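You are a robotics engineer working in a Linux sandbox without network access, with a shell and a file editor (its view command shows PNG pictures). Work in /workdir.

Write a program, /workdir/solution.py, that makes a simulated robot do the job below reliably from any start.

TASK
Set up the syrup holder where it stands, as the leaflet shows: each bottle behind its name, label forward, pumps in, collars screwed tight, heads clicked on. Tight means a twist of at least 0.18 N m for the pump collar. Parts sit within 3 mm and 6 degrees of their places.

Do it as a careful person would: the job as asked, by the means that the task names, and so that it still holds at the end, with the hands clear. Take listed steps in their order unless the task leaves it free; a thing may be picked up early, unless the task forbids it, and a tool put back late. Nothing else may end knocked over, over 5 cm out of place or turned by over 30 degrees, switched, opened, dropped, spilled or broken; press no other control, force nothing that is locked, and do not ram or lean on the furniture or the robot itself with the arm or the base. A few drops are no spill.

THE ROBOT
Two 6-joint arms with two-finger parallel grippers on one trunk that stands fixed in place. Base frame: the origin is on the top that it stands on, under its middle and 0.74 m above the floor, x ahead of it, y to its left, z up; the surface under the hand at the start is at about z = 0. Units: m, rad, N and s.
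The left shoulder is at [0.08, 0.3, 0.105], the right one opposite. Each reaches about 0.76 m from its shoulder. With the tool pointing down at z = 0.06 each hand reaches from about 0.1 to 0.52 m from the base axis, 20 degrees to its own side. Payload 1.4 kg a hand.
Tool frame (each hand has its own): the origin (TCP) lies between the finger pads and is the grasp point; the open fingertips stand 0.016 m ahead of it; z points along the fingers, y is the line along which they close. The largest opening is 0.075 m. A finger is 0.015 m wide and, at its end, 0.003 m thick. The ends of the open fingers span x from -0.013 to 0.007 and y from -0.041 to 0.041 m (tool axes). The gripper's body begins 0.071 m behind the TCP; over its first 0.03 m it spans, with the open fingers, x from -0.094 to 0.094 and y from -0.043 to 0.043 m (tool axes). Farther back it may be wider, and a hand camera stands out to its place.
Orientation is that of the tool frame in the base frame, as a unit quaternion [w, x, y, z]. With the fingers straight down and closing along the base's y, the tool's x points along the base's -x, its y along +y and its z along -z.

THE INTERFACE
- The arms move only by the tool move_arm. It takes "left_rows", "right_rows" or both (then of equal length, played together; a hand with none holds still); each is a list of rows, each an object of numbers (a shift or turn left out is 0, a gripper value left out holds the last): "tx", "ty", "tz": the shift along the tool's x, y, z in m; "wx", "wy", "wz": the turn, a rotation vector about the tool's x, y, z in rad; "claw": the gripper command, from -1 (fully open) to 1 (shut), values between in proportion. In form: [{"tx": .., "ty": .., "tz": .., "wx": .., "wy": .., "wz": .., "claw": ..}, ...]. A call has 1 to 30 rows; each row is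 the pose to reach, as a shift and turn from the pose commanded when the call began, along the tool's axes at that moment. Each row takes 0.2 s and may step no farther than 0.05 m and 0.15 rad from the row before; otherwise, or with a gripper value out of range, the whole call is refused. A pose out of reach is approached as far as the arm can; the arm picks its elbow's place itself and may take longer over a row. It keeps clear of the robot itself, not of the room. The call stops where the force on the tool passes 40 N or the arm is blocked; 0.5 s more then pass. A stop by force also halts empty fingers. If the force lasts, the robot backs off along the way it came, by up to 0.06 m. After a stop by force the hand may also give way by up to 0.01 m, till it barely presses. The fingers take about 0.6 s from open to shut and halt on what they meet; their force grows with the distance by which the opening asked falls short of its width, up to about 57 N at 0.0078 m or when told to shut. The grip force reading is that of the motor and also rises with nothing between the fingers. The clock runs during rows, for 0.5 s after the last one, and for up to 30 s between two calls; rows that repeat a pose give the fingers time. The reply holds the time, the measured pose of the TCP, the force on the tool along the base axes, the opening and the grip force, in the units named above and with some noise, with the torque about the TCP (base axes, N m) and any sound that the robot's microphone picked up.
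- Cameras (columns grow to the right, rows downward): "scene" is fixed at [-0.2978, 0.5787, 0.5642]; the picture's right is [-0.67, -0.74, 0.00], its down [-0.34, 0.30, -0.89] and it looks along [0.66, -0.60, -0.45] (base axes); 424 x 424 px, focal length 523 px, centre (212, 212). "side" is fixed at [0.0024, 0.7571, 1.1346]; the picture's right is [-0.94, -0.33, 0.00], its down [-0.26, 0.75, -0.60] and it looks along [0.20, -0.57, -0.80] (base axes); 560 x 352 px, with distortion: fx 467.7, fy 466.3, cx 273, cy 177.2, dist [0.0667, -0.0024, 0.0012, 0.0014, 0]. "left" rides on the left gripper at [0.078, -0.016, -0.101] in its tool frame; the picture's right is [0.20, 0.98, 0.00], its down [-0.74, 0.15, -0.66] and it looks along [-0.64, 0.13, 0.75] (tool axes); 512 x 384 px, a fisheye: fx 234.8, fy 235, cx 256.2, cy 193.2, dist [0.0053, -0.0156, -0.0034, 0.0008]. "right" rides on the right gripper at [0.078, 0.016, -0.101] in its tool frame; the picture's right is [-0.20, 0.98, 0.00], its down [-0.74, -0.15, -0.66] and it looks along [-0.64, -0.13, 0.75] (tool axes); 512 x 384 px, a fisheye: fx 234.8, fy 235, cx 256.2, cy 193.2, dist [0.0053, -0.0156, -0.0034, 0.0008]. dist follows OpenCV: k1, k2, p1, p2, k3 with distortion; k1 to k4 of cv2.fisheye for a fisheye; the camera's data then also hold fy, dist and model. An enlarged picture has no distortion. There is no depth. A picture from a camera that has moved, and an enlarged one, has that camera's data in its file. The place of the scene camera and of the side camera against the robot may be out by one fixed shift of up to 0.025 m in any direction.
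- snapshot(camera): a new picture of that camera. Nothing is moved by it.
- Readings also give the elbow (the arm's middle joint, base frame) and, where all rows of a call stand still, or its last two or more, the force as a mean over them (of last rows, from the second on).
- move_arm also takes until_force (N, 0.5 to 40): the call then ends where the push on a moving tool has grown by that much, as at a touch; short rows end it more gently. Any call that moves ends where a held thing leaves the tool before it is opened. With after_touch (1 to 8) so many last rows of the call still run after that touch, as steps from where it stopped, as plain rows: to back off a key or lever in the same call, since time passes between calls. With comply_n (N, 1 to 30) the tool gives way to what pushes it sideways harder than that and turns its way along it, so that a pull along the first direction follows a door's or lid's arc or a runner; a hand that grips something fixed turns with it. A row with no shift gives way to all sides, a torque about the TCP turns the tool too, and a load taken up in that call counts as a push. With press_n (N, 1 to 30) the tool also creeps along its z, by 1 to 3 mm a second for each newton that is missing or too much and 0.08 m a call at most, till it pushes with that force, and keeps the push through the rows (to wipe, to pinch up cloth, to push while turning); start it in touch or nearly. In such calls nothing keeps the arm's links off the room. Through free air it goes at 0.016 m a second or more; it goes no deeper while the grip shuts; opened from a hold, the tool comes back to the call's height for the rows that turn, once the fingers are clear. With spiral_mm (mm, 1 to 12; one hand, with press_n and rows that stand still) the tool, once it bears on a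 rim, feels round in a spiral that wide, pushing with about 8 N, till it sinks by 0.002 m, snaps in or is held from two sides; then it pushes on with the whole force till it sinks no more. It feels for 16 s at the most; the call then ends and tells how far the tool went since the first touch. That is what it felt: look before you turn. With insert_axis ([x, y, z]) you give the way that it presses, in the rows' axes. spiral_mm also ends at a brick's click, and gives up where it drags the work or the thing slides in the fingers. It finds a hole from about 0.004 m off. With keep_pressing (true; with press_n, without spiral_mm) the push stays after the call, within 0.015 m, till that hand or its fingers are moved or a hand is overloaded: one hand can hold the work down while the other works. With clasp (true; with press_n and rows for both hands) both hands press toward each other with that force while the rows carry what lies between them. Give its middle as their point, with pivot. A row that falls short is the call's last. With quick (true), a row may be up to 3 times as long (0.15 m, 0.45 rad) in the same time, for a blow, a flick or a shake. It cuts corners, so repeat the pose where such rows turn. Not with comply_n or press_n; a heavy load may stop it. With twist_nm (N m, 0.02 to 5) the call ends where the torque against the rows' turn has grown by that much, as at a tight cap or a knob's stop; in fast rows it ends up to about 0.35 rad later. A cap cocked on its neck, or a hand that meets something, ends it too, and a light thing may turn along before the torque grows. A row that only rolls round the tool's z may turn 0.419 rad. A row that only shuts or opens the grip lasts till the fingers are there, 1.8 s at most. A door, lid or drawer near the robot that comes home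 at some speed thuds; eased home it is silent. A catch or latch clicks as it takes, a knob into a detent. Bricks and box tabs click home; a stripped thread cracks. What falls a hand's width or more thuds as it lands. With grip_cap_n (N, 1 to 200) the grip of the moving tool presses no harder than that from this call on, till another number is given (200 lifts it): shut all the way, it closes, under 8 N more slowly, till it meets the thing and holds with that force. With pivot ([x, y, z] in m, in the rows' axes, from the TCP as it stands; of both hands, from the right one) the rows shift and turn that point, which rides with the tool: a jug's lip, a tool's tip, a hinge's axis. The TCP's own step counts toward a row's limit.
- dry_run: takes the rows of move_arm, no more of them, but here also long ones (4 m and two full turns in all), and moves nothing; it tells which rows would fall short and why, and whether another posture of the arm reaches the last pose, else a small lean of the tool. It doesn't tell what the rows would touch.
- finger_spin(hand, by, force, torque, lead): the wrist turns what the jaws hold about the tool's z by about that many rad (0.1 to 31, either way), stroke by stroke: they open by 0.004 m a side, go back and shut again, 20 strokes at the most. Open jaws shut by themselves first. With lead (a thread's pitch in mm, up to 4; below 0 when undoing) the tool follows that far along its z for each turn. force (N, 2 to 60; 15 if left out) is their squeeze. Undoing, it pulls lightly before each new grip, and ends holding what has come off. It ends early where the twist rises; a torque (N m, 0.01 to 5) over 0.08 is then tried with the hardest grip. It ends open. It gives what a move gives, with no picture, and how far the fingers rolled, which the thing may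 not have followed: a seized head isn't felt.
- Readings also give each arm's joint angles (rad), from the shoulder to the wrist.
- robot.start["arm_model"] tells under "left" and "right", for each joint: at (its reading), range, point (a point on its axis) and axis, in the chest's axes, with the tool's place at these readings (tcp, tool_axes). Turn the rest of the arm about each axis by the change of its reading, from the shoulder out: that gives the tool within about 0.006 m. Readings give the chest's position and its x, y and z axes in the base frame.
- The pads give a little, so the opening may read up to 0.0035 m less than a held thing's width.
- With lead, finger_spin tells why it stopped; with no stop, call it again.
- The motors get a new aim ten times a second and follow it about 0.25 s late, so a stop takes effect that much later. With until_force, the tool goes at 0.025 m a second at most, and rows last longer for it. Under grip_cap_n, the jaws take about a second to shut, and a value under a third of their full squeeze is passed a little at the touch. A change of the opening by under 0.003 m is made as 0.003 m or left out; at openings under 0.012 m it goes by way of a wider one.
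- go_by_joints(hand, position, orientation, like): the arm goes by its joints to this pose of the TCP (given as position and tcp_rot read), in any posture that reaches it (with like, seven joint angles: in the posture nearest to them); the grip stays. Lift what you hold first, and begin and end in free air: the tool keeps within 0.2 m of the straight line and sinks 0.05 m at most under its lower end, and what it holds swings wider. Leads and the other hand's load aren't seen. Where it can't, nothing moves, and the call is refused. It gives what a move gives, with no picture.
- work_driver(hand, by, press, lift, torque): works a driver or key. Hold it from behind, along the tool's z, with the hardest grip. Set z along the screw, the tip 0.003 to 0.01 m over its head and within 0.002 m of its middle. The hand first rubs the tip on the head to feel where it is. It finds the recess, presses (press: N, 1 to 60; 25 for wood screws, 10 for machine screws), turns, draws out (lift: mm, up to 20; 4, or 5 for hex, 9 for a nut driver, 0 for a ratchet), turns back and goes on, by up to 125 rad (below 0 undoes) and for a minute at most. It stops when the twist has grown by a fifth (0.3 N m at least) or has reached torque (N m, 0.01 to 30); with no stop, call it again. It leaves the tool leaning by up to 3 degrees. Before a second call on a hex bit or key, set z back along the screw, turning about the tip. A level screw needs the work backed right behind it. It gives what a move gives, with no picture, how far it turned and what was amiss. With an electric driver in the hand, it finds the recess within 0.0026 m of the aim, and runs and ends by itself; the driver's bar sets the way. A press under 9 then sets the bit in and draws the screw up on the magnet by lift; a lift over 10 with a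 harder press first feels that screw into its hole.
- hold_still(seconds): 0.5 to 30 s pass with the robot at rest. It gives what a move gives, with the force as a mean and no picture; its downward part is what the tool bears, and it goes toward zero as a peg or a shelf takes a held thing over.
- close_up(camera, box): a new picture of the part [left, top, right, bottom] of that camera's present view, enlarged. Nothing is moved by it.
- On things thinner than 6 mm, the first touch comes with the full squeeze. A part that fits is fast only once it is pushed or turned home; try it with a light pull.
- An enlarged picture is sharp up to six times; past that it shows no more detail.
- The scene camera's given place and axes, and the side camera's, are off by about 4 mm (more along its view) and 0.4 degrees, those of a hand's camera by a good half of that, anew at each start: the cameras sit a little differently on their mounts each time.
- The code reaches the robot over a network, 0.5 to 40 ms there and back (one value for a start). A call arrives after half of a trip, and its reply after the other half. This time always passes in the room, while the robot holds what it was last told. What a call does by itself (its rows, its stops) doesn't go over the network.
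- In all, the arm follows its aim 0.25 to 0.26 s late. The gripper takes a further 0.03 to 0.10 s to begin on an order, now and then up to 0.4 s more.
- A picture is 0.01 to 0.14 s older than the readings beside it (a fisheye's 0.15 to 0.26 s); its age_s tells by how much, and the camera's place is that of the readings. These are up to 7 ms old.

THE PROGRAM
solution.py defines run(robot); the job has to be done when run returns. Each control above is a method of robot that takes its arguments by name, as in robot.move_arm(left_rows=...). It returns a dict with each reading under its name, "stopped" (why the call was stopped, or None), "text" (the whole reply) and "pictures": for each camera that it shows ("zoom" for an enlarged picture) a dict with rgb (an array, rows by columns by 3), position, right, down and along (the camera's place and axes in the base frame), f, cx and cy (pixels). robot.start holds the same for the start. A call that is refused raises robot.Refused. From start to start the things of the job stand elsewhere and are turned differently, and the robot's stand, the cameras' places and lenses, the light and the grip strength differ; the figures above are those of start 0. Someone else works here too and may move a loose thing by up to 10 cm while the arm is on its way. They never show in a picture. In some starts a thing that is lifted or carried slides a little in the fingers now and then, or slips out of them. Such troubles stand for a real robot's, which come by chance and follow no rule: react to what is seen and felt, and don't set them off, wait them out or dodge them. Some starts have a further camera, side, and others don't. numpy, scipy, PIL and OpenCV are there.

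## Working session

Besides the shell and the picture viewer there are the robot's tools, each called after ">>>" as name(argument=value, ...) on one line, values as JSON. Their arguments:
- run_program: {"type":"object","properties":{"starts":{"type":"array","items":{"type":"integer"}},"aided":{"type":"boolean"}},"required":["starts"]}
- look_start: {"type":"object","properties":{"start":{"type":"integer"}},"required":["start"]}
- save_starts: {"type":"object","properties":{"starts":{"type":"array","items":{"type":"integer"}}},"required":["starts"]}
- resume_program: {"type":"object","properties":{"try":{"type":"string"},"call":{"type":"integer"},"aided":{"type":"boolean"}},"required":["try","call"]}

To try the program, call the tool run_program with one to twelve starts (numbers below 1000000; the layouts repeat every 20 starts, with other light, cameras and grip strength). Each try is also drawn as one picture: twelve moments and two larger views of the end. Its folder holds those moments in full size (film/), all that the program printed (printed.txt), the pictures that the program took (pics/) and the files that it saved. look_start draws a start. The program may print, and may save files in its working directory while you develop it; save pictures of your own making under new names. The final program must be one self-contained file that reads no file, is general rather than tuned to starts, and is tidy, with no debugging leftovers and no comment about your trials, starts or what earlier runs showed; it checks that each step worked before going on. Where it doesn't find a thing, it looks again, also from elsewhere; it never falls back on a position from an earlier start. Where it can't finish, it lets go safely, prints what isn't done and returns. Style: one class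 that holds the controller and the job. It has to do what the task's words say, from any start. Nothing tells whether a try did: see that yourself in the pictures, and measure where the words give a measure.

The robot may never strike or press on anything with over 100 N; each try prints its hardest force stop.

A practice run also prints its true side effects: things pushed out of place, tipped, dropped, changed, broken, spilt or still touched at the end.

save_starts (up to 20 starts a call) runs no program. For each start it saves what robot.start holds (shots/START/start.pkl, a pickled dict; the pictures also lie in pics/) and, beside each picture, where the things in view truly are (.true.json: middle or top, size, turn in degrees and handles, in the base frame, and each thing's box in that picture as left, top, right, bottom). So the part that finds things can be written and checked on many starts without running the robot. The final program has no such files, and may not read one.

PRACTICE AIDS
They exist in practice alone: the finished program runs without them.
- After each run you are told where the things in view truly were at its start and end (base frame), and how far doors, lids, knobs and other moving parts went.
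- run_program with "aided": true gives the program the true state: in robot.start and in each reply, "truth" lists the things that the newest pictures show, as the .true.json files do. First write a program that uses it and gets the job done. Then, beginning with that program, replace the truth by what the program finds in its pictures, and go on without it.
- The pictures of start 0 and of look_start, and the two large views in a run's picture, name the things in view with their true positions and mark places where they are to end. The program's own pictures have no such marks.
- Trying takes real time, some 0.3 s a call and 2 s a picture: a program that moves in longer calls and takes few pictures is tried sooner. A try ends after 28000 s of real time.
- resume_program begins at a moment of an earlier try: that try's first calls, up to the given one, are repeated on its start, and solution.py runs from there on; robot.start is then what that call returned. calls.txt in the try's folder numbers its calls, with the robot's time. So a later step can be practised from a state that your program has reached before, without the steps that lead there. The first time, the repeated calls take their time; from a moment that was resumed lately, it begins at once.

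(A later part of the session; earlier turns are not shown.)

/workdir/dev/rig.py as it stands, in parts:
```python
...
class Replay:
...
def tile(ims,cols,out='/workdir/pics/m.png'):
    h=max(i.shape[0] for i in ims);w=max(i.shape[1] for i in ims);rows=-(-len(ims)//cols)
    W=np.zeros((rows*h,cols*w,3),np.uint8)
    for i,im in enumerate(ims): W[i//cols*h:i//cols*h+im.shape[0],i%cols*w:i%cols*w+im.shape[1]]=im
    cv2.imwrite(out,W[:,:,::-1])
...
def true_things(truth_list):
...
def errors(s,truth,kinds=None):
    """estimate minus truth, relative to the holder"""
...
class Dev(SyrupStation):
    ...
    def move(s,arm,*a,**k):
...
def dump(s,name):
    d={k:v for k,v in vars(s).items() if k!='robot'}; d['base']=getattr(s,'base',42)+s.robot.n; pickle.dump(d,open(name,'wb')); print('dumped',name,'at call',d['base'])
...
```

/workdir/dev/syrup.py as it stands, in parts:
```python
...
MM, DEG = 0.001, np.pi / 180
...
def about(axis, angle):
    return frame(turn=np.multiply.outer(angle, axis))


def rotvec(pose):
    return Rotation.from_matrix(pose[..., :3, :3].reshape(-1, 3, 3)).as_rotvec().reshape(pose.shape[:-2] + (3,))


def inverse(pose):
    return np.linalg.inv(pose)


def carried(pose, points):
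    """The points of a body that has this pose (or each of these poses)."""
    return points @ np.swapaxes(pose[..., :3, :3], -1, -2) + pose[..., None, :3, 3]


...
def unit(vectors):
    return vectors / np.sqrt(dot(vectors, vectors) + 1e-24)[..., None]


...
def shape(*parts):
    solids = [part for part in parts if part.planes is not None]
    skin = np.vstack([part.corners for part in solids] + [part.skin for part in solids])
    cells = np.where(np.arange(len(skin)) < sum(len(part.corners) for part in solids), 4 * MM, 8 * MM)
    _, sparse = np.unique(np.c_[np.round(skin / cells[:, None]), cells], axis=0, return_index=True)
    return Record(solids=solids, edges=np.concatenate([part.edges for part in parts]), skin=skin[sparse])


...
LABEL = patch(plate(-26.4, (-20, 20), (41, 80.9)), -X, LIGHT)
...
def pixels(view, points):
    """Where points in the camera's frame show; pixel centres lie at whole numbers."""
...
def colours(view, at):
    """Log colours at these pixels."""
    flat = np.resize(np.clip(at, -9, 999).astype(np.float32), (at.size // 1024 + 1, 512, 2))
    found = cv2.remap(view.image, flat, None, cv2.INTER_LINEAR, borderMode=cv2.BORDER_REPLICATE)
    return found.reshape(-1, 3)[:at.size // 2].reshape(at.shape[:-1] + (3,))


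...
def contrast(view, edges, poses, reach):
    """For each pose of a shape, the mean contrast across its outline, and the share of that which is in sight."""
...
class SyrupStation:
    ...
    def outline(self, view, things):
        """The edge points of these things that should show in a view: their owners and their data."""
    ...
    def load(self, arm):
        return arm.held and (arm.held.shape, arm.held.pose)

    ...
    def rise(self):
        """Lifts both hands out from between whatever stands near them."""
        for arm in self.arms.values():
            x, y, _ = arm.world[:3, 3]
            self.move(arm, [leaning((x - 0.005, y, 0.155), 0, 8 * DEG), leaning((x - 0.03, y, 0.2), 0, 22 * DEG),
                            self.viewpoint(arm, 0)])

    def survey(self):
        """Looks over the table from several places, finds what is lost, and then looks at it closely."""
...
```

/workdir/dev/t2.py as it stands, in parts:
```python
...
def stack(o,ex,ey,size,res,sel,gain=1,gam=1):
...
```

```bash
cd /workdir/dev; cat rig.py; echo ------; cat full.py; echo -----; cat ed.py; echo -----; cat dry.py; ls /workdir/runs
```

```text
"""Dev harness: logs every call, keeps pictures for offline replay."""
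import sys, pickle, time, copy, os, traceback
sys.path.insert(0,'/workdir/dev')
import numpy as np
np.set_printoptions(precision=4,suppress=True,linewidth=190)
import syrup
from syrup import *
class Tap:
    def __init__(s,robot):
        s._r=robot; s.start=robot.start; s.Refused=robot.Refused; s.log=[]; s.n=0; s.t0=time.time(); s.busy=0; s.truth=robot.start.get('truth')
    def __getattr__(s,name):
        if name.startswith('_'): raise AttributeError(name)
        def call(**k):
            t=time.time(); r=getattr(s._r,name)(**k); s.n+=1; s.busy+=time.time()-t
            s.log.append((name,k,{a:({c:{x:y for x,y in p.items() if x!='rgb'} for c,p in b.items()} if a=='pictures' else b) for a,b in r.items()}))
            if 'truth' in r: s.truth=r['truth']
            extra=[l for l in r['text'].split('\n') if l.strip() and not l.startswith(('t:','left_','right_','chest','left joints','right joints','truth','taken','head pan')) and 'times; it' not in l]
            if extra or r['stopped']: print('   !',s.n,name,r['stopped'],extra)
            return r
        return call
    def save(s):
        pickle.dump(({a:b for a,b in s.start.items()},s.log),open('log.pkl','wb')); print('calls',s.n,'real time %.0f, in calls %.0f'%(time.time()-s.t0,s.busy))
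class Replay:
    class Refused(Exception): pass
    def __init__(s,run):
        import glob, cv2
        s.start,s.log=pickle.load(open(run+'/log.pkl','rb')); s.n=0; s.truth=s.start.get('truth')
        s.files=sorted((f for f in glob.glob(run+'/pics/*.png') if not os.path.basename(f).startswith('000')),key=lambda f:int(os.path.basename(f).split('_')[0]))
        s.k=len(s.files)-sum(len(l[2]['pictures']) for l in s.log); s.files=s.files[s.k:]; s.k=0
    def __getattr__(s,name):
        if name.startswith('_'): raise AttributeError(name)
        def call(**k):
            nm,_,r=s.log[s.n]; s.n+=1
            assert nm==name,(s.n,nm,name)
            r=dict(r); r['pictures']={c:dict(p) for c,p in r['pictures'].items()}
            for p in r['pictures'].values():
                p['rgb']=cv2.imread(s.files[s.k])[:,:,::-1].copy(); s.k+=1
            if 'truth' in r: s.truth=r['truth']
            return r
        return call
def rgb(view,gain=1.3): return np.clip(255*((np.exp(view.image)-20).clip(0)/255*gain)**0.75,0,255).astype(np.uint8)
def shown(view,sc=1.5):
    im=cv2.resize(rgb(view),None,fx=sc,fy=sc,interpolation=cv2.INTER_CUBIC)
    for f,mm in getattr(view,'fits',[]):
        for u,m in zip(f,mm):
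            cv2.circle(im,tuple(np.int32(((u+.5)*sc-.5)*8)),7,(0,255,0) if m else (255,0,0),-1,cv2.LINE_AA,3)
    return im
def tile(ims,cols,out='/workdir/pics/m.png'):
    h=max(i.shape[0] for i in ims);w=max(i.shape[1] for i in ims);rows=-(-len(ims)//cols)
    W=np.zeros((rows*h,cols*w,3),np.uint8)
    for i,im in enumerate(ims): W[i//cols*h:i//cols*h+im.shape[0],i%cols*w:i%cols*w+im.shape[1]]=im
    cv2.imwrite(out,W[:,:,::-1])
def fmt(T): return '(%.1f %.1f %.1f | %.1f %.1f %.1f)'%(*T[:3,3]/MM,np.degrees(np.arcsin(T[0,2])),np.degrees(np.arcsin(T[1,2])),np.degrees(np.arctan2(T[1,0],T[0,0])))
def true_things(truth_list):
    out=[]
    for t in truth_list:
        n=t['name']
        if 'centre' not in t or 'yaw' not in t: continue
        c=np.array(t['centre']); yaw=(t['yaw']+90)*DEG
        if 'bottle' in n: out.append((n.split()[0],frame(c-.065*Z,yaw*Z)))
        elif 'collar' in n: out.append(('collar',frame(c-.009*Z)))
        elif 'pump head' in n: out.append(('head',frame(c-.011*Z,yaw*Z)@frame((.0155,0,0))))
        elif n=='syrup pump': out.append(('pump',frame(c+.04*Z)))
        elif 'holder' in n: out.append(('holder',frame(c-.017*Z,yaw*Z)))
        elif 'drying board' in n: out.append(('board',frame((c[0],c[1],.008),yaw*Z)))
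    return out
def errors(s,truth,kinds=None):
    """estimate minus truth, relative to the holder"""
    T=true_things(truth); H=[p for n,p in T if n=='holder']
    if not H: return 'no holder in truth'
    out=[]
    for t in s.things:
        c=[p for n,p in T if n==t.name]
        if not c or t is s.holder or (kinds and t.kind not in kinds): continue
        w=H[0]@inverse(s.holder.world)@t.world; p=min(c,key=lambda p:np.linalg.norm(p[:3,3]-w[:3,3])); d=between(p,w)
        out.append('%s%s(%.0f %.0f%s)'%(t.name[:3],'LOST' if t.lost else '',d[0]/MM,d[1]/MM,'' if t.kind in('collar','pump') else ' %.0f°'%(d[5]/DEG)))
    return ' '.join(out)
class Dev(SyrupStation):
    loud=False; keep=False; focus=()
    def move(s,arm,*a,**k):
        r=s.robot
        if isinstance(r,Replay):
            while True:
                kw=r.log[r.n][1]; rep=r.move_arm()
                if 'play' in kw: arm.play=kw['play']
                s.note(rep)
                if 'play' in kw: return not rep['stopped']
        w0=arm.world; ok=super().move(arm,*a,**k); r.log[-1][1]['play']=arm.play
        if s.loud:
            d=between(np.array(a[0][-1]),arm.world); m=between(w0,np.array(a[0][-1])); h=arm.hand
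            print('  move',r.n,h[0],'by',(m[:3]/MM).round(1),'%.0f°'%(np.linalg.norm(m[3:])/DEG),'off',(d[:3]/MM).round(1),(d[3:]/DEG).round(1),'F',np.round(s.reply[h+'_contact_force']),'w %.1f'%(arm.width/MM))
        return ok
    def fit(s,view,*a,**k):
        view.found=None; g=super().fit(view,*a,**k)
        if view.found is not None: view.fits=getattr(view,'fits',[])+[(view.found.at,view.matched&g)]
        return g
    def look(s,arm,target=None,radius=.06):
        t=time.time(); v=super().look(arm,target,radius)
        if s.loud: print('  look',s.robot.n,arm.hand[0],'W' if target is None else 'Z','ok' if v.good else 'BAD',' '.join('%s %d:%.2f'%(x.name[:3],x.seen,x.match) for x in s.things if x.seen>=15 and (x in s.focus or x.match<.45)),*['held'+fmt(a.held.world) for a in s.arms.values() if a.held])
        if s.keep:
            import cv2; cv2.imwrite('v%03d.jpg'%s.robot.n,shown(v,1.3)[:,:,::-1])
        return v
def picfile(run,n):
    """picture taken by call n (1-based) of a logged run"""
    r=Replay(run); return r.files[sum(len(l[2]['pictures']) for l in r.log[:n-1])]

def dump(s,name):
    d={k:v for k,v in vars(s).items() if k!='robot'}; d['base']=getattr(s,'base',42)+s.robot.n; pickle.dump(d,open(name,'wb')); print('dumped',name,'at call',d['base'])
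def undump(robot,path,cls=None):
    s=(cls or Dev).__new__(cls or Dev); vars(s).update(pickle.load(open(path,'rb'))); s.robot=robot
    for t in s.things:
        t.shape={'bottle':LABELLED_BOTTLE if t.kind=='bottle' and t.faces[0]>.1 else BOTTLE,'pump':PUMP,'collar':COLLAR,'head':HEAD,'holder':HOLDER}.get(t.kind,t.shape)
    return s
def tru(s,*names):
    return '; '.join('%s %s yaw %s tilt %s'%(t['name'][:12],t['centre'],t['yaw'],t['tilt']) for t in s.robot.truth if any(n in t['name'] for n in names))
------
from rig import *
import contextlib
def brief(truth): return '; '.join('%s %d %d %d y%d t%d'%(t['name'].replace('syrup ','').replace('pump ','').replace(' bottle','')[:4],*np.round(np.array(t['centre'])/MM),t['yaw'],t['tilt']) for t in truth if 'tilt' in t and any(k in t['name'] for k in('bottle','pump','holder','board')))
class Full(Dev):
    loud=True; base=0
    def attempt(s,step,place):
        print('#### %s y=%d call %d t=%.0f'%(step.__name__,place.y/MM,s.robot.n,s.reply['t']),flush=True)
        dump(s,'s%03d.pkl'%s.robot.n)
        out=super().attempt(step,place)
        if s.robot.truth: print('  truth',brief(s.robot.truth)); print('  err',errors(s,s.robot.truth))
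        if step.__name__=='tighten': print('  tight',place.tight,round(place.turned/DEG),fmt(place.collar.pose))
        return out
    def recover(s):
        print('  TROUBLE call',s.robot.n); traceback.print_exc(limit=-4,file=sys.stdout); dump(s,'r%03d.pkl'%s.robot.n)
        if s.robot.truth: print('  truth',brief(s.robot.truth))
        s.troubles=getattr(s,'troubles',[])+['%d:%s'%(s.robot.n,sys.exc_info()[1])]
        super().recover()
    def take(s,thing,plan):
        s.focus=[thing]; t=plan.goal@plan.grasp; u=thing.world@plan.grasp
        print('  take',thing.name,fmt(thing.world),plan.arm.hand,*['%d/%d'%(np.degrees(np.arctan2(t[1,2],t[0,2])),round(np.degrees(np.arccos(-t[2,2])))) for t in (u,t)],'to',fmt(plan.goal))
        super().take(thing,plan)
    def press(s,arm,force):
        super().press(arm,force); print('  press',s.robot.n,force,np.round(s.reply[arm.hand+'_contact_force']))
    def sight(s,*a,**k):
        o=super().sight(*a,**k); print('  off',(o/MM).round(1)); return o
    def screw(s,arm,collar,angle,*a):
        o=super().screw(arm,collar,angle,*a); print('  screw %d torque %.2f'%(angle/DEG,s.reply[arm.hand+'_torque'][2])); return o
def go(robot):
    r=Tap(robot); verdict='done'
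    with open('trace.txt','w') as f, contextlib.redirect_stdout(f):
        s=Full(r)
        try: s.work()
        except Exception as x: traceback.print_exc(file=f); verdict='FAILED %r'%x; dump(s,'fail.pkl')
        r.save()
    print(verdict,'calls',r.n,'min %.0f'%((time.time()-r.t0)/60),getattr(s,'troubles',''))
-----
class Ed:
    def __init__(s,f='/workdir/dev/syrup.py'): s.f=f; s.s=open(f).read()
    def rep(s,a,b,all=False):
        assert s.s.count(a)>=1,('missing',a)
        assert all or s.s.count(a)==1,('many',a)
        s.s=s.s.replace(a,b)
    def span(s,a,b,new):
        i=s.s.index(a); j=s.s.index(b,i+1) if b else len(s.s); s.s=s.s[:i]+new+s.s[j:]
    def method(s,name,new):
        import re
        i=s.s.index('    def '+name+'('); m=re.compile(r'^(    def |    # ---|def )',re.M).search(s.s,i+5)
        j=m.start() if m else len(s.s); s.s=s.s[:i]+(new.strip('\n')+'\n\n' if new.strip() else '')+s.s[j:]
    def save(s): open(s.f,'w').write(s.s); compile(s.s,s.f,'exec')
-----
"""Kinematic dry run of the job's planning on a layout: perfect arms, perfect sight."""
from rig import *
import json,glob
class Dry(SyrupStation):
    def __init__(s,n):
        st=pickle.load(open('/workdir/shots/%d/start.pkl'%n,'rb')); super().__init__(Record(start=st,n=0)); s.out=[]
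        T=[]
        for f in glob.glob('/workdir/shots/%d/pics/*.true.json'%n):
            j=json.load(open(f)); j=j if isinstance(j,list) else next(v for v in j.values() if isinstance(v,list))
            for x in true_things(j):
                if not any(x[0]==y[0] and np.allclose(x[1],y[1],atol=2e-3) for y in T): T.append(x)
        g=lambda k:[p for m,p in T if m==k]
        s.board.pose=g('board')[0]; B=inverse(s.board.pose); s.holder.pose=B@g('holder')[0]
        for b in s.bottles: b.pose=B@g(b.name)[0]; b.faces[0]=1
        for c,p in zip(s.collars,g('collar')): c.pose=B@p
        for c,p in zip(s.heads,g('head')): c.pose=B@p
        s.missing=(3-len(g('collar')),3-len(g('head')))
        for t in s.things: t.lost=False
        s.names=np.eye(3); s.update(); s.least=1; s.reply={'stopped':None}; s.moves=0
    def move(s,arm,poses,claw=None,speed=.15,**k):
        poses=np.array(poses); sl=s.reaches(arm,poses).min(); s.moves+=1
        if sl<0.02: s.out.append('SLACK%.2f'%sl)
        arm.joints=joints_for(arm.foot,poses[-1]); arm.read=poses[-1]
        if claw is not None: arm.width=claw
        s.update(); return True
    def grip(s,arm,width,**k):
        arm.width=width or 2*GRIPS[s.target.kind].radius-1*MM; s.update()
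    def look(s,arm,target=None,radius=0):
        for t in s.things: t.seen,t.match=99,.9
        return Record(good=True)
    def take(s,thing,plan):
        s.target=thing; t=plan.goal@plan.grasp
        s.out.append('%s:%s%d/%d'%(thing.name[:3],plan.arm.hand[0],np.degrees(np.arctan2(t[1,2],t[0,2])),round(np.degrees(np.arccos(-t[2,2]))))); super().take(thing,plan)
    def survey(s): pass
    def click(s,arm,place,seat): s.move(arm,[s.holding_at(arm,raised(seat(),-.012))]); return True
    def sweep(s,c):
        k=super().sweep(c); s.target=c; s.out.append('T%s%d'%(k.arm.hand[0],10*len(k.grasps)-10)); return k
    def screw(s,arm,collar,angle,sink,speed):
        super().screw(arm,collar,angle,sink,speed); s.reply[arm.hand+'_torque']=[0,0,1]; return speed>.1
    def attempt(s,step,place): return step(place)
if __name__=='__main__':
    for n in eval(sys.argv[1]):
        s=Dry(n); t=time.time()
        try: s.work()
        except RuntimeError as x: s.out.append('FAIL '+str(x)); dump(s,'/tmp/f%d.pkl'%n)
        print(n,s.missing if any(s.missing) else '','%.0fs'%(time.time()-t),*s.out,flush=True)
002_start1
003_start2
004_start2
005_start2
006_start2
007_start0
007_start1
007_start10
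007_start14
007_start15
007_start17
007_start19
007_start4
007_start5
007_start7
007_start8
007_start9
008_start20
008_start21
008_start24
008_start27
008_start28
008_start29
008_start34
008_start37
009_start24
010_start20
010_start21
010_start26
010_start29
010_start34
010_start35
011_start35
012_start35
013_start35
014_start35
015_start35
016_start35
017_start35
018_start35
019_start35
020_start35
021_start35
022_start35
023_start35
024_start35
025_start35
026_start35
027_start100
027_start101
027_start105
027_start106
027_start108
027_start109
027_start112
027_start113
```

```bash
cd /workdir/dev; cat q3.py q4.py | head -60; head -c 3000 /workdir/runs/027_start109/trace.txt; ls /workdir/runs/027_start109 | head -40
```

```text
from rig import *
import collections,glob,re
C=collections.Counter()
for run in sorted(glob.glob('/workdir/runs/027_*')):
    st,log=pickle.load(open(run+'/log.pkl','rb'))
    last=None
    for n,(name,k,r) in enumerate(log,1):
        for l in r['text'].split('\n'):
            if 'out of reach' in l:
                why=re.sub(r'[\d.]+ (m|rad)','',l.split('(row')[1][3:60]); h=l.split()[0]
                if last!=why: print(run[-3:],n,h,why,np.round(r[h+'_position'],3),np.round(r[h+'_joint angles'],2))
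                last=why
            elif l.startswith('heard') or 'leaves' in l or 'left the' in l or 'slip' in l: C[run[-3:]+l[:50]]+=1
        if r['stopped'] and 'torque' not in r['stopped']: print(run[-3:],n,r['stopped'][:100])
    if run.endswith('101'): print([ (log[n][2].get('left_gripper_width'),log[n][2].get('left_grip_force'),log[n][2].get('t')) for n in range(226,232)])
    if run.endswith('113'): print([ (log[n][2].get('right_gripper_width'),log[n][2].get('right_grip_force'),log[n][2].get('t')) for n in range(162,167)])
print(C)
from rig import *
import glob
for run in sorted(glob.glob('/workdir/runs/027_*'))[:8]:
    st,log=pickle.load(open(run+'/log.pkl','rb'))
    ns=[n for n,l in enumerate(log) if 'twist_nm' in l[1]]
    groups=[[ns[0]]] if ns else []
    for a,b in zip(ns,ns[1:]):
        if b-a>25: groups.append([])
        groups[-1].append(b)
    for g in groups[:2]:
        out=[]; tot=0
        for n in g:
            k,r=log[n][1:]; h='left' if 'left_rows' in k else 'right'; p=log[n-1][2]
            q=lambda r:Rotation.from_quat(np.roll(r[h+'_tcp_rot'],-1)); d=-(q(r)*q(p).inv()).as_rotvec()[2]/DEG; tot+=d
            if 'twist_nm' not in log[n-1][1]: out.append('|%.2f'%p[h+'_torque'][2])
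            out.append('%d%s%.2f'%(round(d),'S' if r['stopped'] else ':',r[h+'_torque'][2]))
        i=[j for j,o in enumerate(out) if 'S' in o]
        print(run[-3:],h[0],'F%.0f'%r[h+'_grip_force'],' '.join(out[max(0,(i or [9])[0]-4):][:24]))
  move 1 l by [-96.  -76.9 104.6] 53° off [ 0.5 -0.6 -0.4] [0.1 0.  0.1] F [ 0.  0. -1.] w 74.9
  move 2 r by [-188.2   76.7  108.2] 54° off [0.3 0.8 0.6] [ 0.1 -0.2  0.1] F [ 0. -1.  0.] w 74.9
  move 3 l by [-0.5  0.6  0.3] 0° off [-0.1  0.   0.4] [ 0.   0.  -0.2] F [-0. -1. -1.] w 74.9
  look 4 l W BAD 
  move 5 l by [130.1  30.   -0.4] 10° off [-1.   1.1 -0.2] [ 0.  -0.1  0. ] F [-2. -1. -1.] w 74.9
  look 6 l W ok 
  move 7 l by [-112.4 -146.5    6.4] 34° off [2.  0.8 0.4] [-0.3 -0.2 -0.1] F [ 1. -0.  3.] w 74.9
  look 8 l W ok 
  move 9 l by [-12.7 114.7  -2.7] 24° off [-0.8 -0.4  1.3] [ 0.1 -0.1  0.1] F [ 1. -4.  5.] w 74.9
  look 10 l W ok 
  move 11 r by [-0.1 -0.8 -0.4] 0° off [-0.1 -1.2  0.4] [ 0.1 -0.  -0.1] F [-1.  1. -2.] w 74.9
  look 12 r W ok 
  move 13 r by [141.1 -23.1   0.1] 7° off [-0.8  0.4 -0.9] [-0.3  0.1 -0.2] F [-2.  0. -1.] w 74.9
  look 14 r W ok 
  move 15 r by [-123.4  159.3   16.4] 35° off [ 1.3 -1.4 -0.8] [ 0.  -0.3  0.1] F [0. 1. 2.] w 74.9
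  look 16 r W ok 
  move 17 r by [ -17.8 -112.7  -12.3] 26° off [0.7 0.6 1.3] [-0.1  0.2 -0.1] F [-0.  2.  1.] w 74.9
  look 18 r W ok 
  move 19 l by [135.3  20.4  -1.7] 13° off [ 0.2 -0.8 -1.9] [-0.  -0.2 -0. ] F [-2. -0. -2.] w 74.9
  look 20 l W ok 
  look 21 l Z ok 
  look 22 l Z ok 
  move 23 l by [-116.3 -142.6   12.8] 35° off [0.5 2.6 1. ] [-0.5  0.1 -0.1] F [ 0. -1.  2.] w 74.9
  look 24 l W ok 
  look 25 l Z ok 
  look 26 l Z ok 
  move 27 l by [-17.6 115.4  -8.8] 26° off [-0.9 -1.7  0.1] [-0.1 -0.2  0.2] F [ 0. -2.  2.] w 74.9
  look 28 l W ok 
  look 29 l Z ok 
  look 30 l Z ok 
  move 31 r by [129.3 -27.   -0.3] 9° off [ 0.1  0.8 -1.6] [ 0.   0.  -0.1] F [-2.  1. -0.] w 74.9
  look 32 r W ok 
  look 33 r Z ok 
  look 34 r Z ok 
  move 35 r by [-114.6  135.5   15.2] 35° off [-0.1 -1.1  1.1] [0.6 0.2 0.5] F [2. 1. 2.] w 74.9
  look 36 r W ok 
  look 37 r Z ok 
  look 38 r Z ok 
  move 39 r by [ -20.8 -125.9   -5.5] 25° off [-3.2 -1.8  1.1] [ 0.4 -0.2 -0.1] F [0. 0. 0.] w 74.9
  look 40 r W ok 
  look 41 r Z ok 
  look 42 r Z ok 
#### put_bottle y=-75 call 42 t=56
dumped s042.pkl at call 42
  take mint (367.5 250.3 7.7 | 0.2 -0.1 116.4) left 16/26 -98/26 to (207.7 -23.9 15.5 | 0.1 -0.0 1.4)
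  move 43 l by [138.3  25.6 -49.8] 60° off [-1.7  0.5 -1.2] [ 0.1  0.2 -0.5] F [ 3. -2.  2.] w 42.9
  move 44 r by [-17.8  38.2   8.4] 37° off [-0.4 -2.6  0.8] [-0.1  0.5 -0.3] F [-1.  0. -2.] w 74.9
  look 45 l W ok min 113:0.84
  look 46 l Z ok min 113:0.81
  move 47 l by [ 12.6   0.9 -20.4] 1° off [1.9 1.1 1. ] [-0.4 -0.1  0.1] F [-1. -0.  0.] w 42.9
  look 48 l Z ok min 113:0.79
  move 49 l by [  2.7   0.8 -16.6] 1° off [-0.9  0.2  0.8] [-0.  -0.1  0.4] F [-1. -1.  0.] w 42.9
  look 50 l Z ok min 110:0.85
  move 52 l by [ 0.  0. 49.] 0° off [-5.2  1.2 -8.2] [ 0.3  2.6 -0.2] F [-2.  0. -6.] w 26.9
  look 53 l Z ok min 104:0.80 held(358.0 251.2 49.0 | 2.2 -0.2 116.0)
  move 54 l by [-146.3 -266.9   14.5] 115° off [ 1.4  2.9 -5.6] [ 1.9 -1.1 -0.1] F [-4.  8. calls.txt
fail.pkl
film
film.png
log.pkl
pics
printed.txt
r150.pkl
r246.pkl
r342.pkl
r513.pkl
r709.pkl
r758.pkl
r807.pkl
s042.pkl
s442.pkl
s478.pkl
s504.pkl
s593.pkl
s626.pkl
s671.pkl
s704.pkl
solution.py
trace.txt
```

```bash
cd /workdir/dev; export OMP_NUM_THREADS=1 OPENBLAS_NUM_THREADS=1; cat > lab.py <<'EOF'
from rig import *
import glob,io,contextlib
class L(Dev):
    data=[]
    def read_label(s,view,bottle):
        if not(bottle.lost or bottle.seen<25 or bottle.match<.4):
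            T=true_things(s.robot.truth); c=[p for n,p in T if n==bottle.name]
            for face in range(4):
                ghost=Record(at=None,shape=LABEL,world=bottle.world@about(Z,face*np.pi/2))
                _,edges=s.outline(view,[ghost])
                if len(edges)>.4*len(LABEL.edges) and c:
                    v=contrast(view,edges,ghost.world[None],2*MM)[0,0]
                    true=abs(rotvec(ghost.world@inverse(c[0]))[2])<.7
                    u,z=np.meshgrid(np.arange(30,-30,-1)*MM,np.arange(100,0,-1)*MM)
                    P=np.stack([0*u-26.4*MM,u,z],-1).reshape(-1,3)
                    at=pixels(view,carried(inverse(view.pose)@ghost.world,P))
                    im=colours(view,at).reshape(100,60,3)
                    eye=carried(inverse(ghost.world),view.pose[None,:3,3])[0]
                    s.data.append(Record(run=s.run,n=s.robot.n,name=bottle.name,v=v,true=true,im=im,share=len(edges)/len(LABEL.edges),graze=-unit(eye-(-.026,0,.06))[0],dist=np.linalg.norm(eye),yaw=rotvec(ghost.world@inverse(c[0]))[2]))
        super().read_label(view,bottle)
runs=sorted(glob.glob('/workdir/runs/027_*')+glob.glob('/workdir/runs/010_*'))[int(sys.argv[1])::2]
for run in runs:
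    r=Replay(run); s=L(r); s.run=run[-3:]
    s.go=lambda arm,goal,claw=None: s.move(arm,[goal])
    try:
        s.rise(); s.survey()
    except Exception as x: print(run,repr(x))
    print(run[-3:],r.n,[(b.name[:3],b.faces.round(2)) for b in s.bottles],errors(s,r.truth,['bottle']),flush=True)
pickle.dump(L.data,open('/tmp/lab%s.pkl'%sys.argv[1],'wb'))
EOF
(timeout 550 python lab.py 0 > /tmp/l0.txt 2>&1 &) ; timeout 550 python lab.py 1 > /tmp/l1.txt 2>&1; sleep 20; cat /tmp/l0.txt /tmp/l1.txt
```

```text
t20 42 [('van', array([ 0.  , -0.1 , -1.11, -1.05])), ('car', array([ 1.15, -1.6 , -0.8 ,  0.  ])), ('min', array([ 2. , -0.8,  0. ,  0. ]))] van(-0 1 0°) car(2 1 3°) min(-0 -0 0°)
t26 42 [('van', array([ 2.4, -0.6,  0. , -0.4])), ('car', array([ 0.19, -1.43, -1.15,  0.  ])), ('min', array([ 1.5, -0.4,  0. , -0.2]))] van(0 0 0°) car(0 -1 0°) min(0 0 0°)
t34 42 [('van', array([ 2.03, -0.6 ,  0.  , -0.4 ])), ('car', array([ 1.2 , -1.66, -1.2 ,  0.  ])), ('min', array([ 1.5, -0.4,  0. , -0.2]))] van(0 1 0°) car(2 0 -3°) min(0 -0 -1°)
100 42 [('van', array([ 0.  , -0.11, -1.07, -0.66])), ('car', array([ 1.2, -1.6, -1. ,  0. ])), ('min', array([ 1.67, -0.78,  0.  ,  0.  ]))] van(0 1 0°) car(2 -0 1°) min(-0 -0 -0°)
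105 42 [('van', array([ 0.13, -0.63, -0.8 ,  0.  ])), ('car', array([ 3.3 , -0.47,  0.  , -0.4 ])), ('min', array([ 1.39, -0.07,  0.  , -0.2 ]))] van(-0 1 0°) car(0 -1 -1°) min(-0 -0 -0°)
108 42 [('van', array([ 0.95, -0.94,  0.  ,  0.  ])), ('car', array([ 0.17, -1.18, -0.2 , -1.16])), ('min', array([ 1.63, -0.4 ,  0.  , -0.2 ]))] van(1 1 0°) car(1 0 90°) min(1 1 1°)
112 42 [('van', array([ 2.1, -0.6,  0. , -0.4])), ('car', array([ 3.6 , -0.6 ,  0.  , -0.75])), ('min', array([ 1.6, -0.4,  0. , -0.2]))] van(0 1 0°) car(0 -0 0°) min(0 0 0°)
t21 42 [('van', array([ 2.23, -0.4 ,  0.  , -0.33])), ('car', array([ 0.4 ,  0.  ,  0.  , -1.21])), ('min', array([ 0.  ,  0.  , -0.56, -0.98]))] van(-1 -2 -1°) car(1 -1 -1°) min(-2 -2 -85°)
t29 42 [('van', array([ 2.69, -0.4 ,  0.  , -0.36])), ('car', array([ 1.8, -0.4,  0. , -0.8])), ('min', array([ 0. ,  0. , -0.4, -1.2]))] van(0 0 0°) car(-0 -0 0°) min(0 -1 -91°)
t35 42 [('van', array([ 2.07, -0.6 ,  0.  , -0.4 ])), ('car', array([ 3.6 , -0.35,  0.  , -0.8 ])), ('min', array([ 0. , -0.2, -1. , -0.4]))] van(0 0 0°) car(-0 -1 -0°) min(1 -0 -0°)
101 42 [('van', array([ 2.29, -0.4 ,  0.  , -0.4 ])), ('car', array([ 0.53,  0.  , -0.2 , -1.21])), ('min', array([ 0.  ,  0.  , -0.55, -0.76]))] van(0 -2 -1°) car(1 -1 -1°) min(0 1 -89°)
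106 42 [('van', array([ 2.1, -0.6,  0. , -0.4])), ('car', array([ 0.17, -1.41, -1.13,  0.  ])), ('min', array([ 1.8 , -0.4 ,  0.  , -0.37]))] van(1 -0 -0°) car(1 -0 -0°) min(1 -0 -0°)
109 42 [('van', array([ 2.7 , -0.4 ,  0.  , -0.39])), ('car', array([ 3. , -0.4,  0. , -0.8])), ('min', array([ 0.12,  0.  , -0.4 , -1.18]))] van(0 0 0°) car(-0 -1 -0°) min(1 0 -90°)
113 42 [('van', array([ 2.36, -0.6 ,  0.  , -0.4 ])), ('car', array([ 2.82, -0.35,  0.  , -0.6 ])), ('min', array([ 0.53,  0.  , -0.34, -1.2 ]))] van(-0 -0 -2°) car(0 -1 0°) min(1 1 -0°)
```

```bash
cd /workdir/dev; cat > lab2.py <<'EOF'
from rig import *
D=pickle.load(open('/tmp/lab0.pkl','rb'))+pickle.load(open('/tmp/lab1.pkl','rb'))
T=sorted([d for d in D if d.true],key=lambda d:d.v); F=sorted([d for d in D if not d.true],key=lambda d:-d.v)
print(len(T),len(F)); print(np.percentile([d.v for d in T],[0,5,10,25,50,75]),np.percentile([d.v for d in F],[50,75,90,95,99,100]))
ims=[]
for d in T[:30]+T[30::10][:15]+F[:30]+F[30::12][:15]:
    im=np.clip(255*((np.exp(d.im)-20).clip(0)/255*1.1)**.8,0,255).astype(np.uint8); im=cv2.resize(im,None,fx=1.5,fy=1.5); im=np.pad(im,((24,0),(0,4),(0,0)))
    cv2.putText(im,'%s%s %.2f'%(d.run,d.name[0],d.v),(0,10),0,.38,(0,255,0) if d.true else (255,80,80)); cv2.putText(im,'g%.2f s%.1f'%(d.graze,d.share),(0,21),0,.38,(255,255,255)); ims.append(im)
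tile(ims,15)
EOF
python lab2.py
```

```text
217 310
[0.0198 0.2985 0.3892 0.4772 0.6062 0.7114] [-0.116  -0.0331  0.0387  0.112   0.2623  0.3272]
```

View /workdir/pics/m.png

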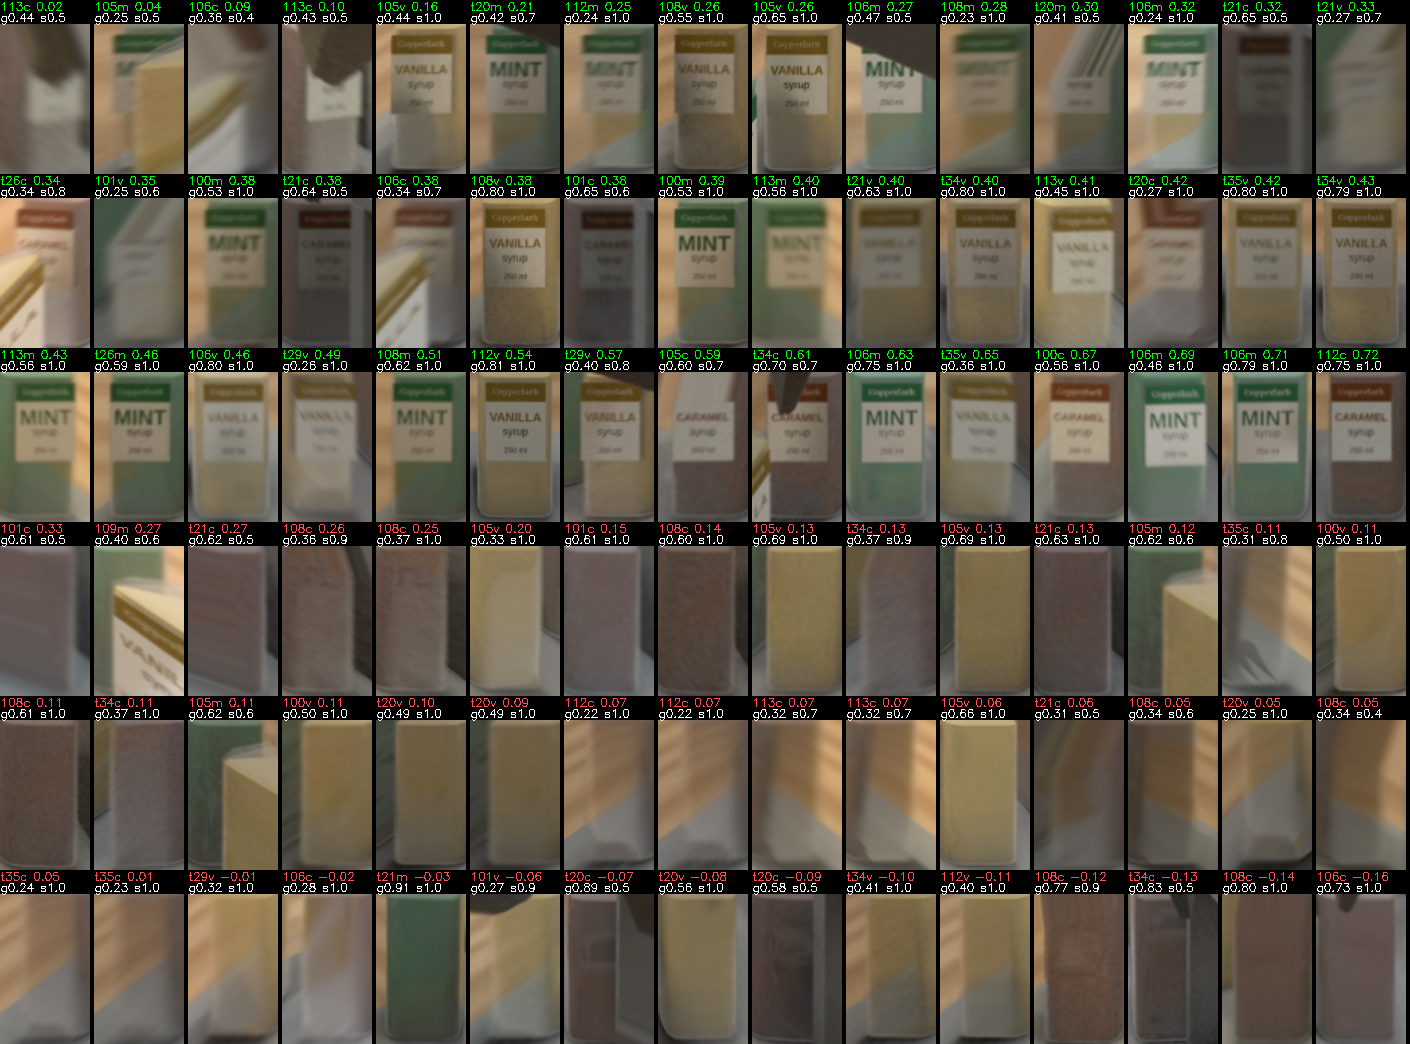

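```bash
cd /workdir/dev; export OMP_NUM_THREADS=1 OPENBLAS_NUM_THREADS=1; cat > lab3.py <<'EOF'
from rig import *
D=pickle.load(open('/tmp/lab0.pkl','rb'))+pickle.load(open('/tmp/lab1.pkl','rb'))
def feat(d,w):
    g=d.im@np.array(w); col=g[:,14:47:2]; row=lambda z:col[100-z]
    top=np.median(row(78)-row(84)); bot=np.median(row(44)-row(38))
    top2=max(np.median(row(78+k)-row(83+k)) for k in(-1,0,1,2)); bot2=max(np.median(row(44+k)-row(38+k)) for k in (-1,0,1))
    return top,bot,min(top,bot),top2,bot2,min(top2,bot2),min(top2,2*bot2)
for w in ((.33,.33,.33),(0,0,1),(.2,.2,.6)):
  for lim in (.4,.8):
    T=np.array([feat(d,w) for d in D if d.true and d.share>lim]); F=np.array([feat(d,w) for d in D if not d.true and d.share>lim])
    print(w,lim,len(T),len(F))
    for k in (2,5,6): print('  ',k,np.percentile(T[:,k],[0,2,5,10,25,50]).round(2),np.percentile(F[:,k],[50,90,98,100]).round(2))
EOF
python lab3.py
```

```text
(0.33, 0.33, 0.33) 0.4 217 310
   2 [-0.04  0.    0.01  0.04  0.2   0.33] [-0.01  0.    0.01  0.02]
   5 [-0.04  0.    0.02  0.06  0.22  0.34] [-0.    0.01  0.02  0.03]
   6 [-0.07  0.    0.02  0.09  0.43  0.67] [-0.    0.01  0.03  0.05]
(0.33, 0.33, 0.33) 0.8 167 221
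   2 [0.02 0.03 0.09 0.17 0.26 0.36] [-0.01  0.    0.01  0.01]
   5 [0.02 0.06 0.14 0.17 0.26 0.37] [-0.    0.    0.01  0.02]
   6 [0.02 0.12 0.29 0.33 0.52 0.74] [-0.01  0.    0.02  0.03]
(0, 0, 1) 0.4 217 310
   2 [-0.08 -0.    0.01  0.06  0.27  0.43] [-0.02 -0.    0.01  0.03]
   5 [-0.08  0.01  0.01  0.1   0.29  0.44] [-0.01  0.01  0.02  0.04]
   6 [-0.16  0.01  0.01  0.11  0.55  0.87] [-0.02  0.01  0.03  0.07]
(0, 0, 1) 0.8 167 221
   2 [0.   0.06 0.12 0.21 0.36 0.45] [-0.02 -0.    0.    0.01]
   5 [0.02 0.1  0.17 0.24 0.38 0.46] [-0.01  0.    0.01  0.01]
   6 [0.02 0.19 0.34 0.48 0.77 0.91] [-0.02  0.    0.01  0.03]
(0.2, 0.2, 0.6) 0.4 217 310
   2 [-0.05 -0.    0.01  0.04  0.22  0.38] [-0.01  0.    0.01  0.03]
   5 [-0.05  0.    0.02  0.08  0.24  0.39] [-0.01  0.01  0.02  0.03]
   6 [-0.09  0.    0.02  0.1   0.47  0.77] [-0.01  0.01  0.03  0.06]
(0.2, 0.2, 0.6) 0.8 167 221
   2 [0.01 0.04 0.1  0.2  0.32 0.42] [-0.01 -0.    0.01  0.01]
   5 [0.02 0.07 0.16 0.21 0.32 0.43] [-0.01  0.    0.01  0.02]
   6 [0.02 0.15 0.31 0.41 0.64 0.85] [-0.01  0.    0.02  0.02]
```

```bash
cd /workdir/dev; export OMP_NUM_THREADS=1 OPENBLAS_NUM_THREADS=1; grep -n "####\|TROUBLE" /workdir/runs/027_start100/trace.txt | tail -8; for r in 100 101 106 108 112; do grep "^  truth" /workdir/runs/027_start$r/trace.txt | tail -1; done; grep -A45 "put_head y=-75" /workdir/runs/027_start100/trace.txt | cut -c1-170
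```

```text
699:#### put_collar y=0 call 475 t=595
736:#### tighten y=0 call 505 t=630
1096:#### put_collar y=75 call 705 t=895
1135:#### tighten y=75 call 737 t=942
1193:#### put_head y=75 call 793 t=1050
1248:#### put_head y=0 call 839 t=1129
1284:#### put_head y=-75 call 869 t=1173
1416:  TROUBLE call 983
  truth vani 265 175 81 y-92 t0; pump 265 175 106 y-142 t0; cara 265 100 81 y-93 t0; pump 266 100 106 y-107 t0; mint 266 25 81 y-91 t0; pump 265 24 106 y-53 t0; coll 265 175 143 y-20 t0; head 250 175 186 y-89 t0; coll 266 25 143 y82 t0; head 250 101 186 y-91 t0; coll 265 100 143 y80 t0; head 250 25 186 y-92 t1; hold 265 100 25 y-90 t0; smal 335 100 67 y-90 t0
  truth vani 266 125 81 y-93 t0; pump 267 125 106 y-87 t0; cara 265 50 81 y-93 t0; pump 266 50 106 y-68 t0; mint 265 -25 81 y-93 t0; pump 265 -25 106 y-59 t0; coll 266 125 143 y48 t0; head 250 51 186 y-93 t0; coll 265 -25 143 y101 t0; head 251 125 186 y-91 t0; coll 265 50 143 y78 t0; head 249 -24 186 y-92 t2; hold 265 50 25 y-90 t0; smal 335 50 67 y-90 t0
  truth vani 266 75 81 y-93 t0; pump 265 -75 106 y-97 t0; cara 265 0 81 y-93 t0; pump 265 75 106 y-47 t0; mint 265 -75 81 y-93 t0; pump 265 0 106 y-48 t0; coll 265 -75 143 y119 t0; head 250 75 186 y-91 t0; coll 265 0 143 y108 t0; head 250 0 186 y-89 t0; coll 266 75 143 y76 t0; head 250 -74 186 y-93 t1; hold 265 0 25 y-90 t0; smal 335 0 67 y-90 t0
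  truth vani 266 75 81 y-93 t0; pump 264 -74 106 y-109 t0; cara 265 1 81 y-92 t0; pump 266 75 106 y-114 t0; mint 264 -75 81 y-93 t0; pump 265 1 106 y-75 t0; coll 264 -75 143 y22 t0; head 251 75 186 y-90 t1; coll 265 1 143 y72 t0; head 249 1 186 y-91 t0; coll 266 75 143 y77 t0; head 249 -74 186 y-92 t1; hold 265 0 25 y-90 t0; smal 335 0 67 y-90 t0
  truth vani 266 75 81 y-93 t0; pump 265 -74 106 y-75 t0; cara 265 1 81 y-92 t0; pump 265 0 106 y-65 t0; mint 264 -75 81 y-93 t0; pump 266 75 106 y-114 t0; coll 264 -75 143 y125 t0; head 250 75 186 y-92 t1; coll 265 1 143 y45 t0; head 250 0 186 y-90 t0; coll 266 75 143 y-133 t0; head 249 -73 186 y-93 t2; hold 265 0 25 y-91 t0; smal 335 0 67 y-90 t0
#### put_head y=-75 call 869 t=1173
dumped s869.pkl at call 869
  take head (347.0 -66.0 9.0 | -0.1 -0.7 90.3) right 83/43 -7/42 to (266.3 26.9 187.6 | 0.0 0.0 -0.2)
  move 870 r by [ 106.7 -185.9 -163.8] 73° off [-1.  -1.7  3. ] [ 0.4 -0.2 -0.1] F [-4. -2. -1.] w 43.7
  look 871 r W ok van 25:0.44 hea 50:0.92
  look 872 r Z ok hea 50:0.90
  move 873 r by [  3.2  17.8 -22.1] 1° off [0.3 1.5 1.6] [ 0.2 -0.   0. ] F [ 2. -1.  1.] w 43.7
  look 874 r Z ok hea 49:0.90
  move 875 r by [  0.9   9.7 -11.9] 0° off [ 0.1 -0.8  1.5] [ 0.2 -0.  -0.2] F [ 0. -2.  2.] w 43.7
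  look 876 r Z ok hea 49:0.88
  move 878 r by [ 0.  0. 20.] 0° off [-2.6 -1.1 -5.8] [-0.6  1.1  0.1] F [ 0.  0. -2.] w 26.9
  look 879 r Z ok hea 33:0.64 held(348.7 -60.2 25.3 | -10.8 -1.5 91.4)
  move 880 r by [-90.3  96.4 180.1] 92° off [-0.3 -1.1 -0.5] [-0.  -0.7 -0.2] F [-0. -3. -3.] w 26.9
  look 881 r W ok hea 33:0.82 held(268.7 25.2 203.0 | -0.8 -1.4 -0.8)
  look 882 r Z ok hea 32:0.88 held(269.7 25.7 202.8 | -1.2 -3.7 -0.9)
  move 883 r by [ -2.6   1.8 -10.3] 4° off [ 0.4 -0.6 -0.3] [ 0.1  0.1 -0.4] F [-0. -7. -5.] w 26.9
  look 884 r Z ok hea 33:0.91 held(266.5 25.9 192.7 | 0.0 -1.5 -0.4)
  look 885 l Z ok hea 17:0.18 held(267.5 25.9 192.3 | -0.0 -1.5 -0.4)
  off [ 0.8 -0.1  5.4]
  move 887 r by [ 0.8  0.7 -9.3] 1° off [-0.8  0.3  4.1] [ 0.5 -0.3  0.3] F [-1. -1.  1.] w 26.9
  press 888 6 [-0.  6. 10.]
  look 889 r Z ok hea 34:0.94 held(266.8 26.6 186.4 | -0.4 -0.7 0.3)
  look 890 l Z ok  held(267.1 26.7 186.3 | -0.4 -0.6 0.3)
  off [ 0.3  0.4 -0.6]
  press 891 0 [ 1. -2. -0.]
  move 892 r by [ 0.3 -0.5  5.2] 1° off [-0.7 -0.7 -1.3] [-0.4  0.2  0.3] F [-1. -3. -2.] w 26.9
  look 893 r Z ok hea 33:0.97 held(265.7 25.9 189.8 | 0.0 0.1 0.3)
  look 894 l Z ok  held(265.9 25.8 189.7 | -0.0 0.1 0.3)
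  off [-0.6 -0.2  2.8]
  move 895 r by [ 2.2  0.2 -6.8] 0° off [-0.5  0.7  3.2] [ 0.6  0.  -0.1] F [-1. -2. -4.] w 26.9
  press 896 6 [-1. -3.  4.]
  look 897 r Z ok hea 33:0.97 held(267.7 26.7 186.2 | 0.0 -0.8 -0.3)
  look 898 l Z ok  held(267.7 26.7 186.2 | 0.0 -0.8 -0.3)
  off [ 1.1  0.8 -0.8]
  press 899 0 [-1. -1. -0.]
  move 900 r by [-1.3 -0.8  5. ] 1° off [-0.3 -0.5 -0.5] [ 0.2  0.3 -0. ] F [ 1. -3. -2.] w 26.9
  look 901 r Z ok hea 33:0.97 held(266.3 24.9 190.8 | 0.4 -0.4 -0.1)
  look 902 l Z ok col 16:0.38 hea 15:0.13 held(266.7 24.8 190.7 | 0.4 -0.4 -0.1)
  off [-0.1 -1.   3.8]
  move 904 r by [ 1.5  1.1 -7.9] 1° off [-1.2 -0.6  3.3] [ 0.3 -0.4  0.4] F [-1. -3. -0.] w 26.9
  press 905 6 [1. 2. 7.]
  look 906 r Z ok hea 33:0.97 held(266.4 25.6 186.1 | -0.6 -0.2 0.9)
  look 907 l Z ok  held(266.6 25.7 186.1 | -0.6 -0.2 0.9)
  off [-0.2 -0.2 -0.8]
  press 908 0 [0. 3. 2.]
  move 909 r by [0.  0.7 5.3] 1° off [-2.3 -0.9 -1. ] [-0.2  0.5 -0. ] F [-1. -3. -2.] w 26.9
```

```bash
cd /workdir/dev; export OMP_NUM_THREADS=1 OPENBLAS_NUM_THREADS=1; cat > pv.py <<'EOF'
from rig import *
import glob
# usage: pv.py run n n n ... ; shows pictures of these calls
ims=[]
for spec in sys.argv[2:]:
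    run,ns=spec.split(':'); run=glob.glob('/workdir/runs/'+run)[0]; r=Replay(run); cum=np.cumsum([0]+[len(l[2]['pictures']) for l in r.log])
    for n in eval(ns+','):
        im=cv2.imread(r.files[cum[n-1]])[:,:,::-1]; k=360/max(im.shape[:2]); im=cv2.resize(im,None,fx=k,fy=k,interpolation=cv2.INTER_AREA)
        im=np.clip(255*(im/255*1.2)**.8,0,255).astype(np.uint8); cv2.putText(im,'%s:%d'%(run[-3:],n),(3,14),0,.5,(255,0,0),1); ims.append(im)
tile(ims,int(sys.argv[1]))
EOF
python pv.py 4 "027_start100:884,885,890,863" "027_start100:862,815,816,881"; grep -n "look.* l Z\|look.* r Z" /workdir/runs/027_start100/trace.txt | awk -F: '$1>1193 && $1<1284' | cut -c1-110 | sed -n '4,30p'
```

```text
1206:  look 805 l Z ok hea 32:1.00 held(227.4 -88.4 26.1 | -1.4 -0.3 -43.3)
1209:  look 808 l Z ok hea 33:1.00 held(264.6 178.7 205.1 | -0.5 0.3 -1.0)
1211:  look 810 l Z ok hea 31:1.00 held(265.3 179.2 191.4 | 0.2 0.2 -0.8)
1212:  look 811 r Z ok van 26:0.27 hea 48:0.92 held(263.7 179.0 192.2 | 0.4 0.2 -0.8)
1215:  look 813 l Z ok hea 32:0.97 held(264.7 178.5 192.5 | 0.3 0.2 -1.1)
1216:  look 814 r Z ok van 24:0.29 hea 47:0.91 held(264.5 178.5 192.5 | 0.2 0.2 -1.0)
1220:  look 818 l Z ok hea 30:1.00 held(270.7 177.0 188.3 | -0.8 0.1 -0.7)
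1221:  look 819 r Z ok hea 44:0.91 held(271.0 177.0 188.2 | -1.0 0.2 -0.7)
1225:  look 822 l Z ok hea 33:1.00 held(269.5 176.5 191.4 | 0.2 -0.1 -1.7)
1226:  look 823 r Z ok van 24:0.25 hea 45:0.82 held(269.4 176.3 191.0 | -0.1 -0.2 -1.6)
1229:  look 825 l Z ok hea 32:1.00 held(264.7 176.8 192.5 | 0.4 -0.4 -0.3)
1230:  look 826 r Z ok van 25:0.16 hea 47:0.89 held(264.6 176.8 192.5 | 0.4 -0.3 -0.2)
1234:  look 830 l Z ok hea 27:1.00 held(265.2 177.4 185.0 | -0.2 0.4 0.9)
1235:  look 831 r Z ok van 33:0.30 hea 49:0.84 held(264.5 177.6 185.2 | -0.3 0.5 1.0)
1239:  look 833 l Z ok boa 15:0.07 hea 23:1.00 held(264.5 177.4 175.6 | 0.9 -0.1 1.6)
1240:  look 834 r Z ok fin 25:0.36 van 34:0.41 hea 46:0.85 held(264.3 177.5 175.9 | 0.5 0.0 1.6)
1244:  look 838 l Z ok hea 45:0.91
1245:  look 839 r Z ok van 34:0.41 hea 70:0.74
1254:  look 843 r Z ok hea 47:0.91
1256:  look 845 r Z ok hea 45:0.91
1258:  look 847 r Z ok hea 38:0.87
1260:  look 850 r Z ok hea 26:0.92 held(281.6 -65.9 27.5 | 1.7 -1.1 90.2)
1263:  look 853 r Z ok hea 37:0.95 held(267.1 103.7 203.2 | -0.3 1.3 -0.8)
1265:  look 855 r Z ok hea 37:0.95 held(267.1 102.9 191.3 | 0.0 0.1 -1.2)
1266:  look 856 l Z ok hea 29:0.79 held(265.4 102.1 191.8 | 0.3 0.7 -0.7)
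1270:  look 860 r Z ok hea 37:0.95 held(266.9 103.0 184.3 | 0.4 -0.8 -0.7)
1271:  look 861 l Z ok hea 25:0.84 held(266.4 102.7 184.4 | 0.3 -0.7 -0.6)
```

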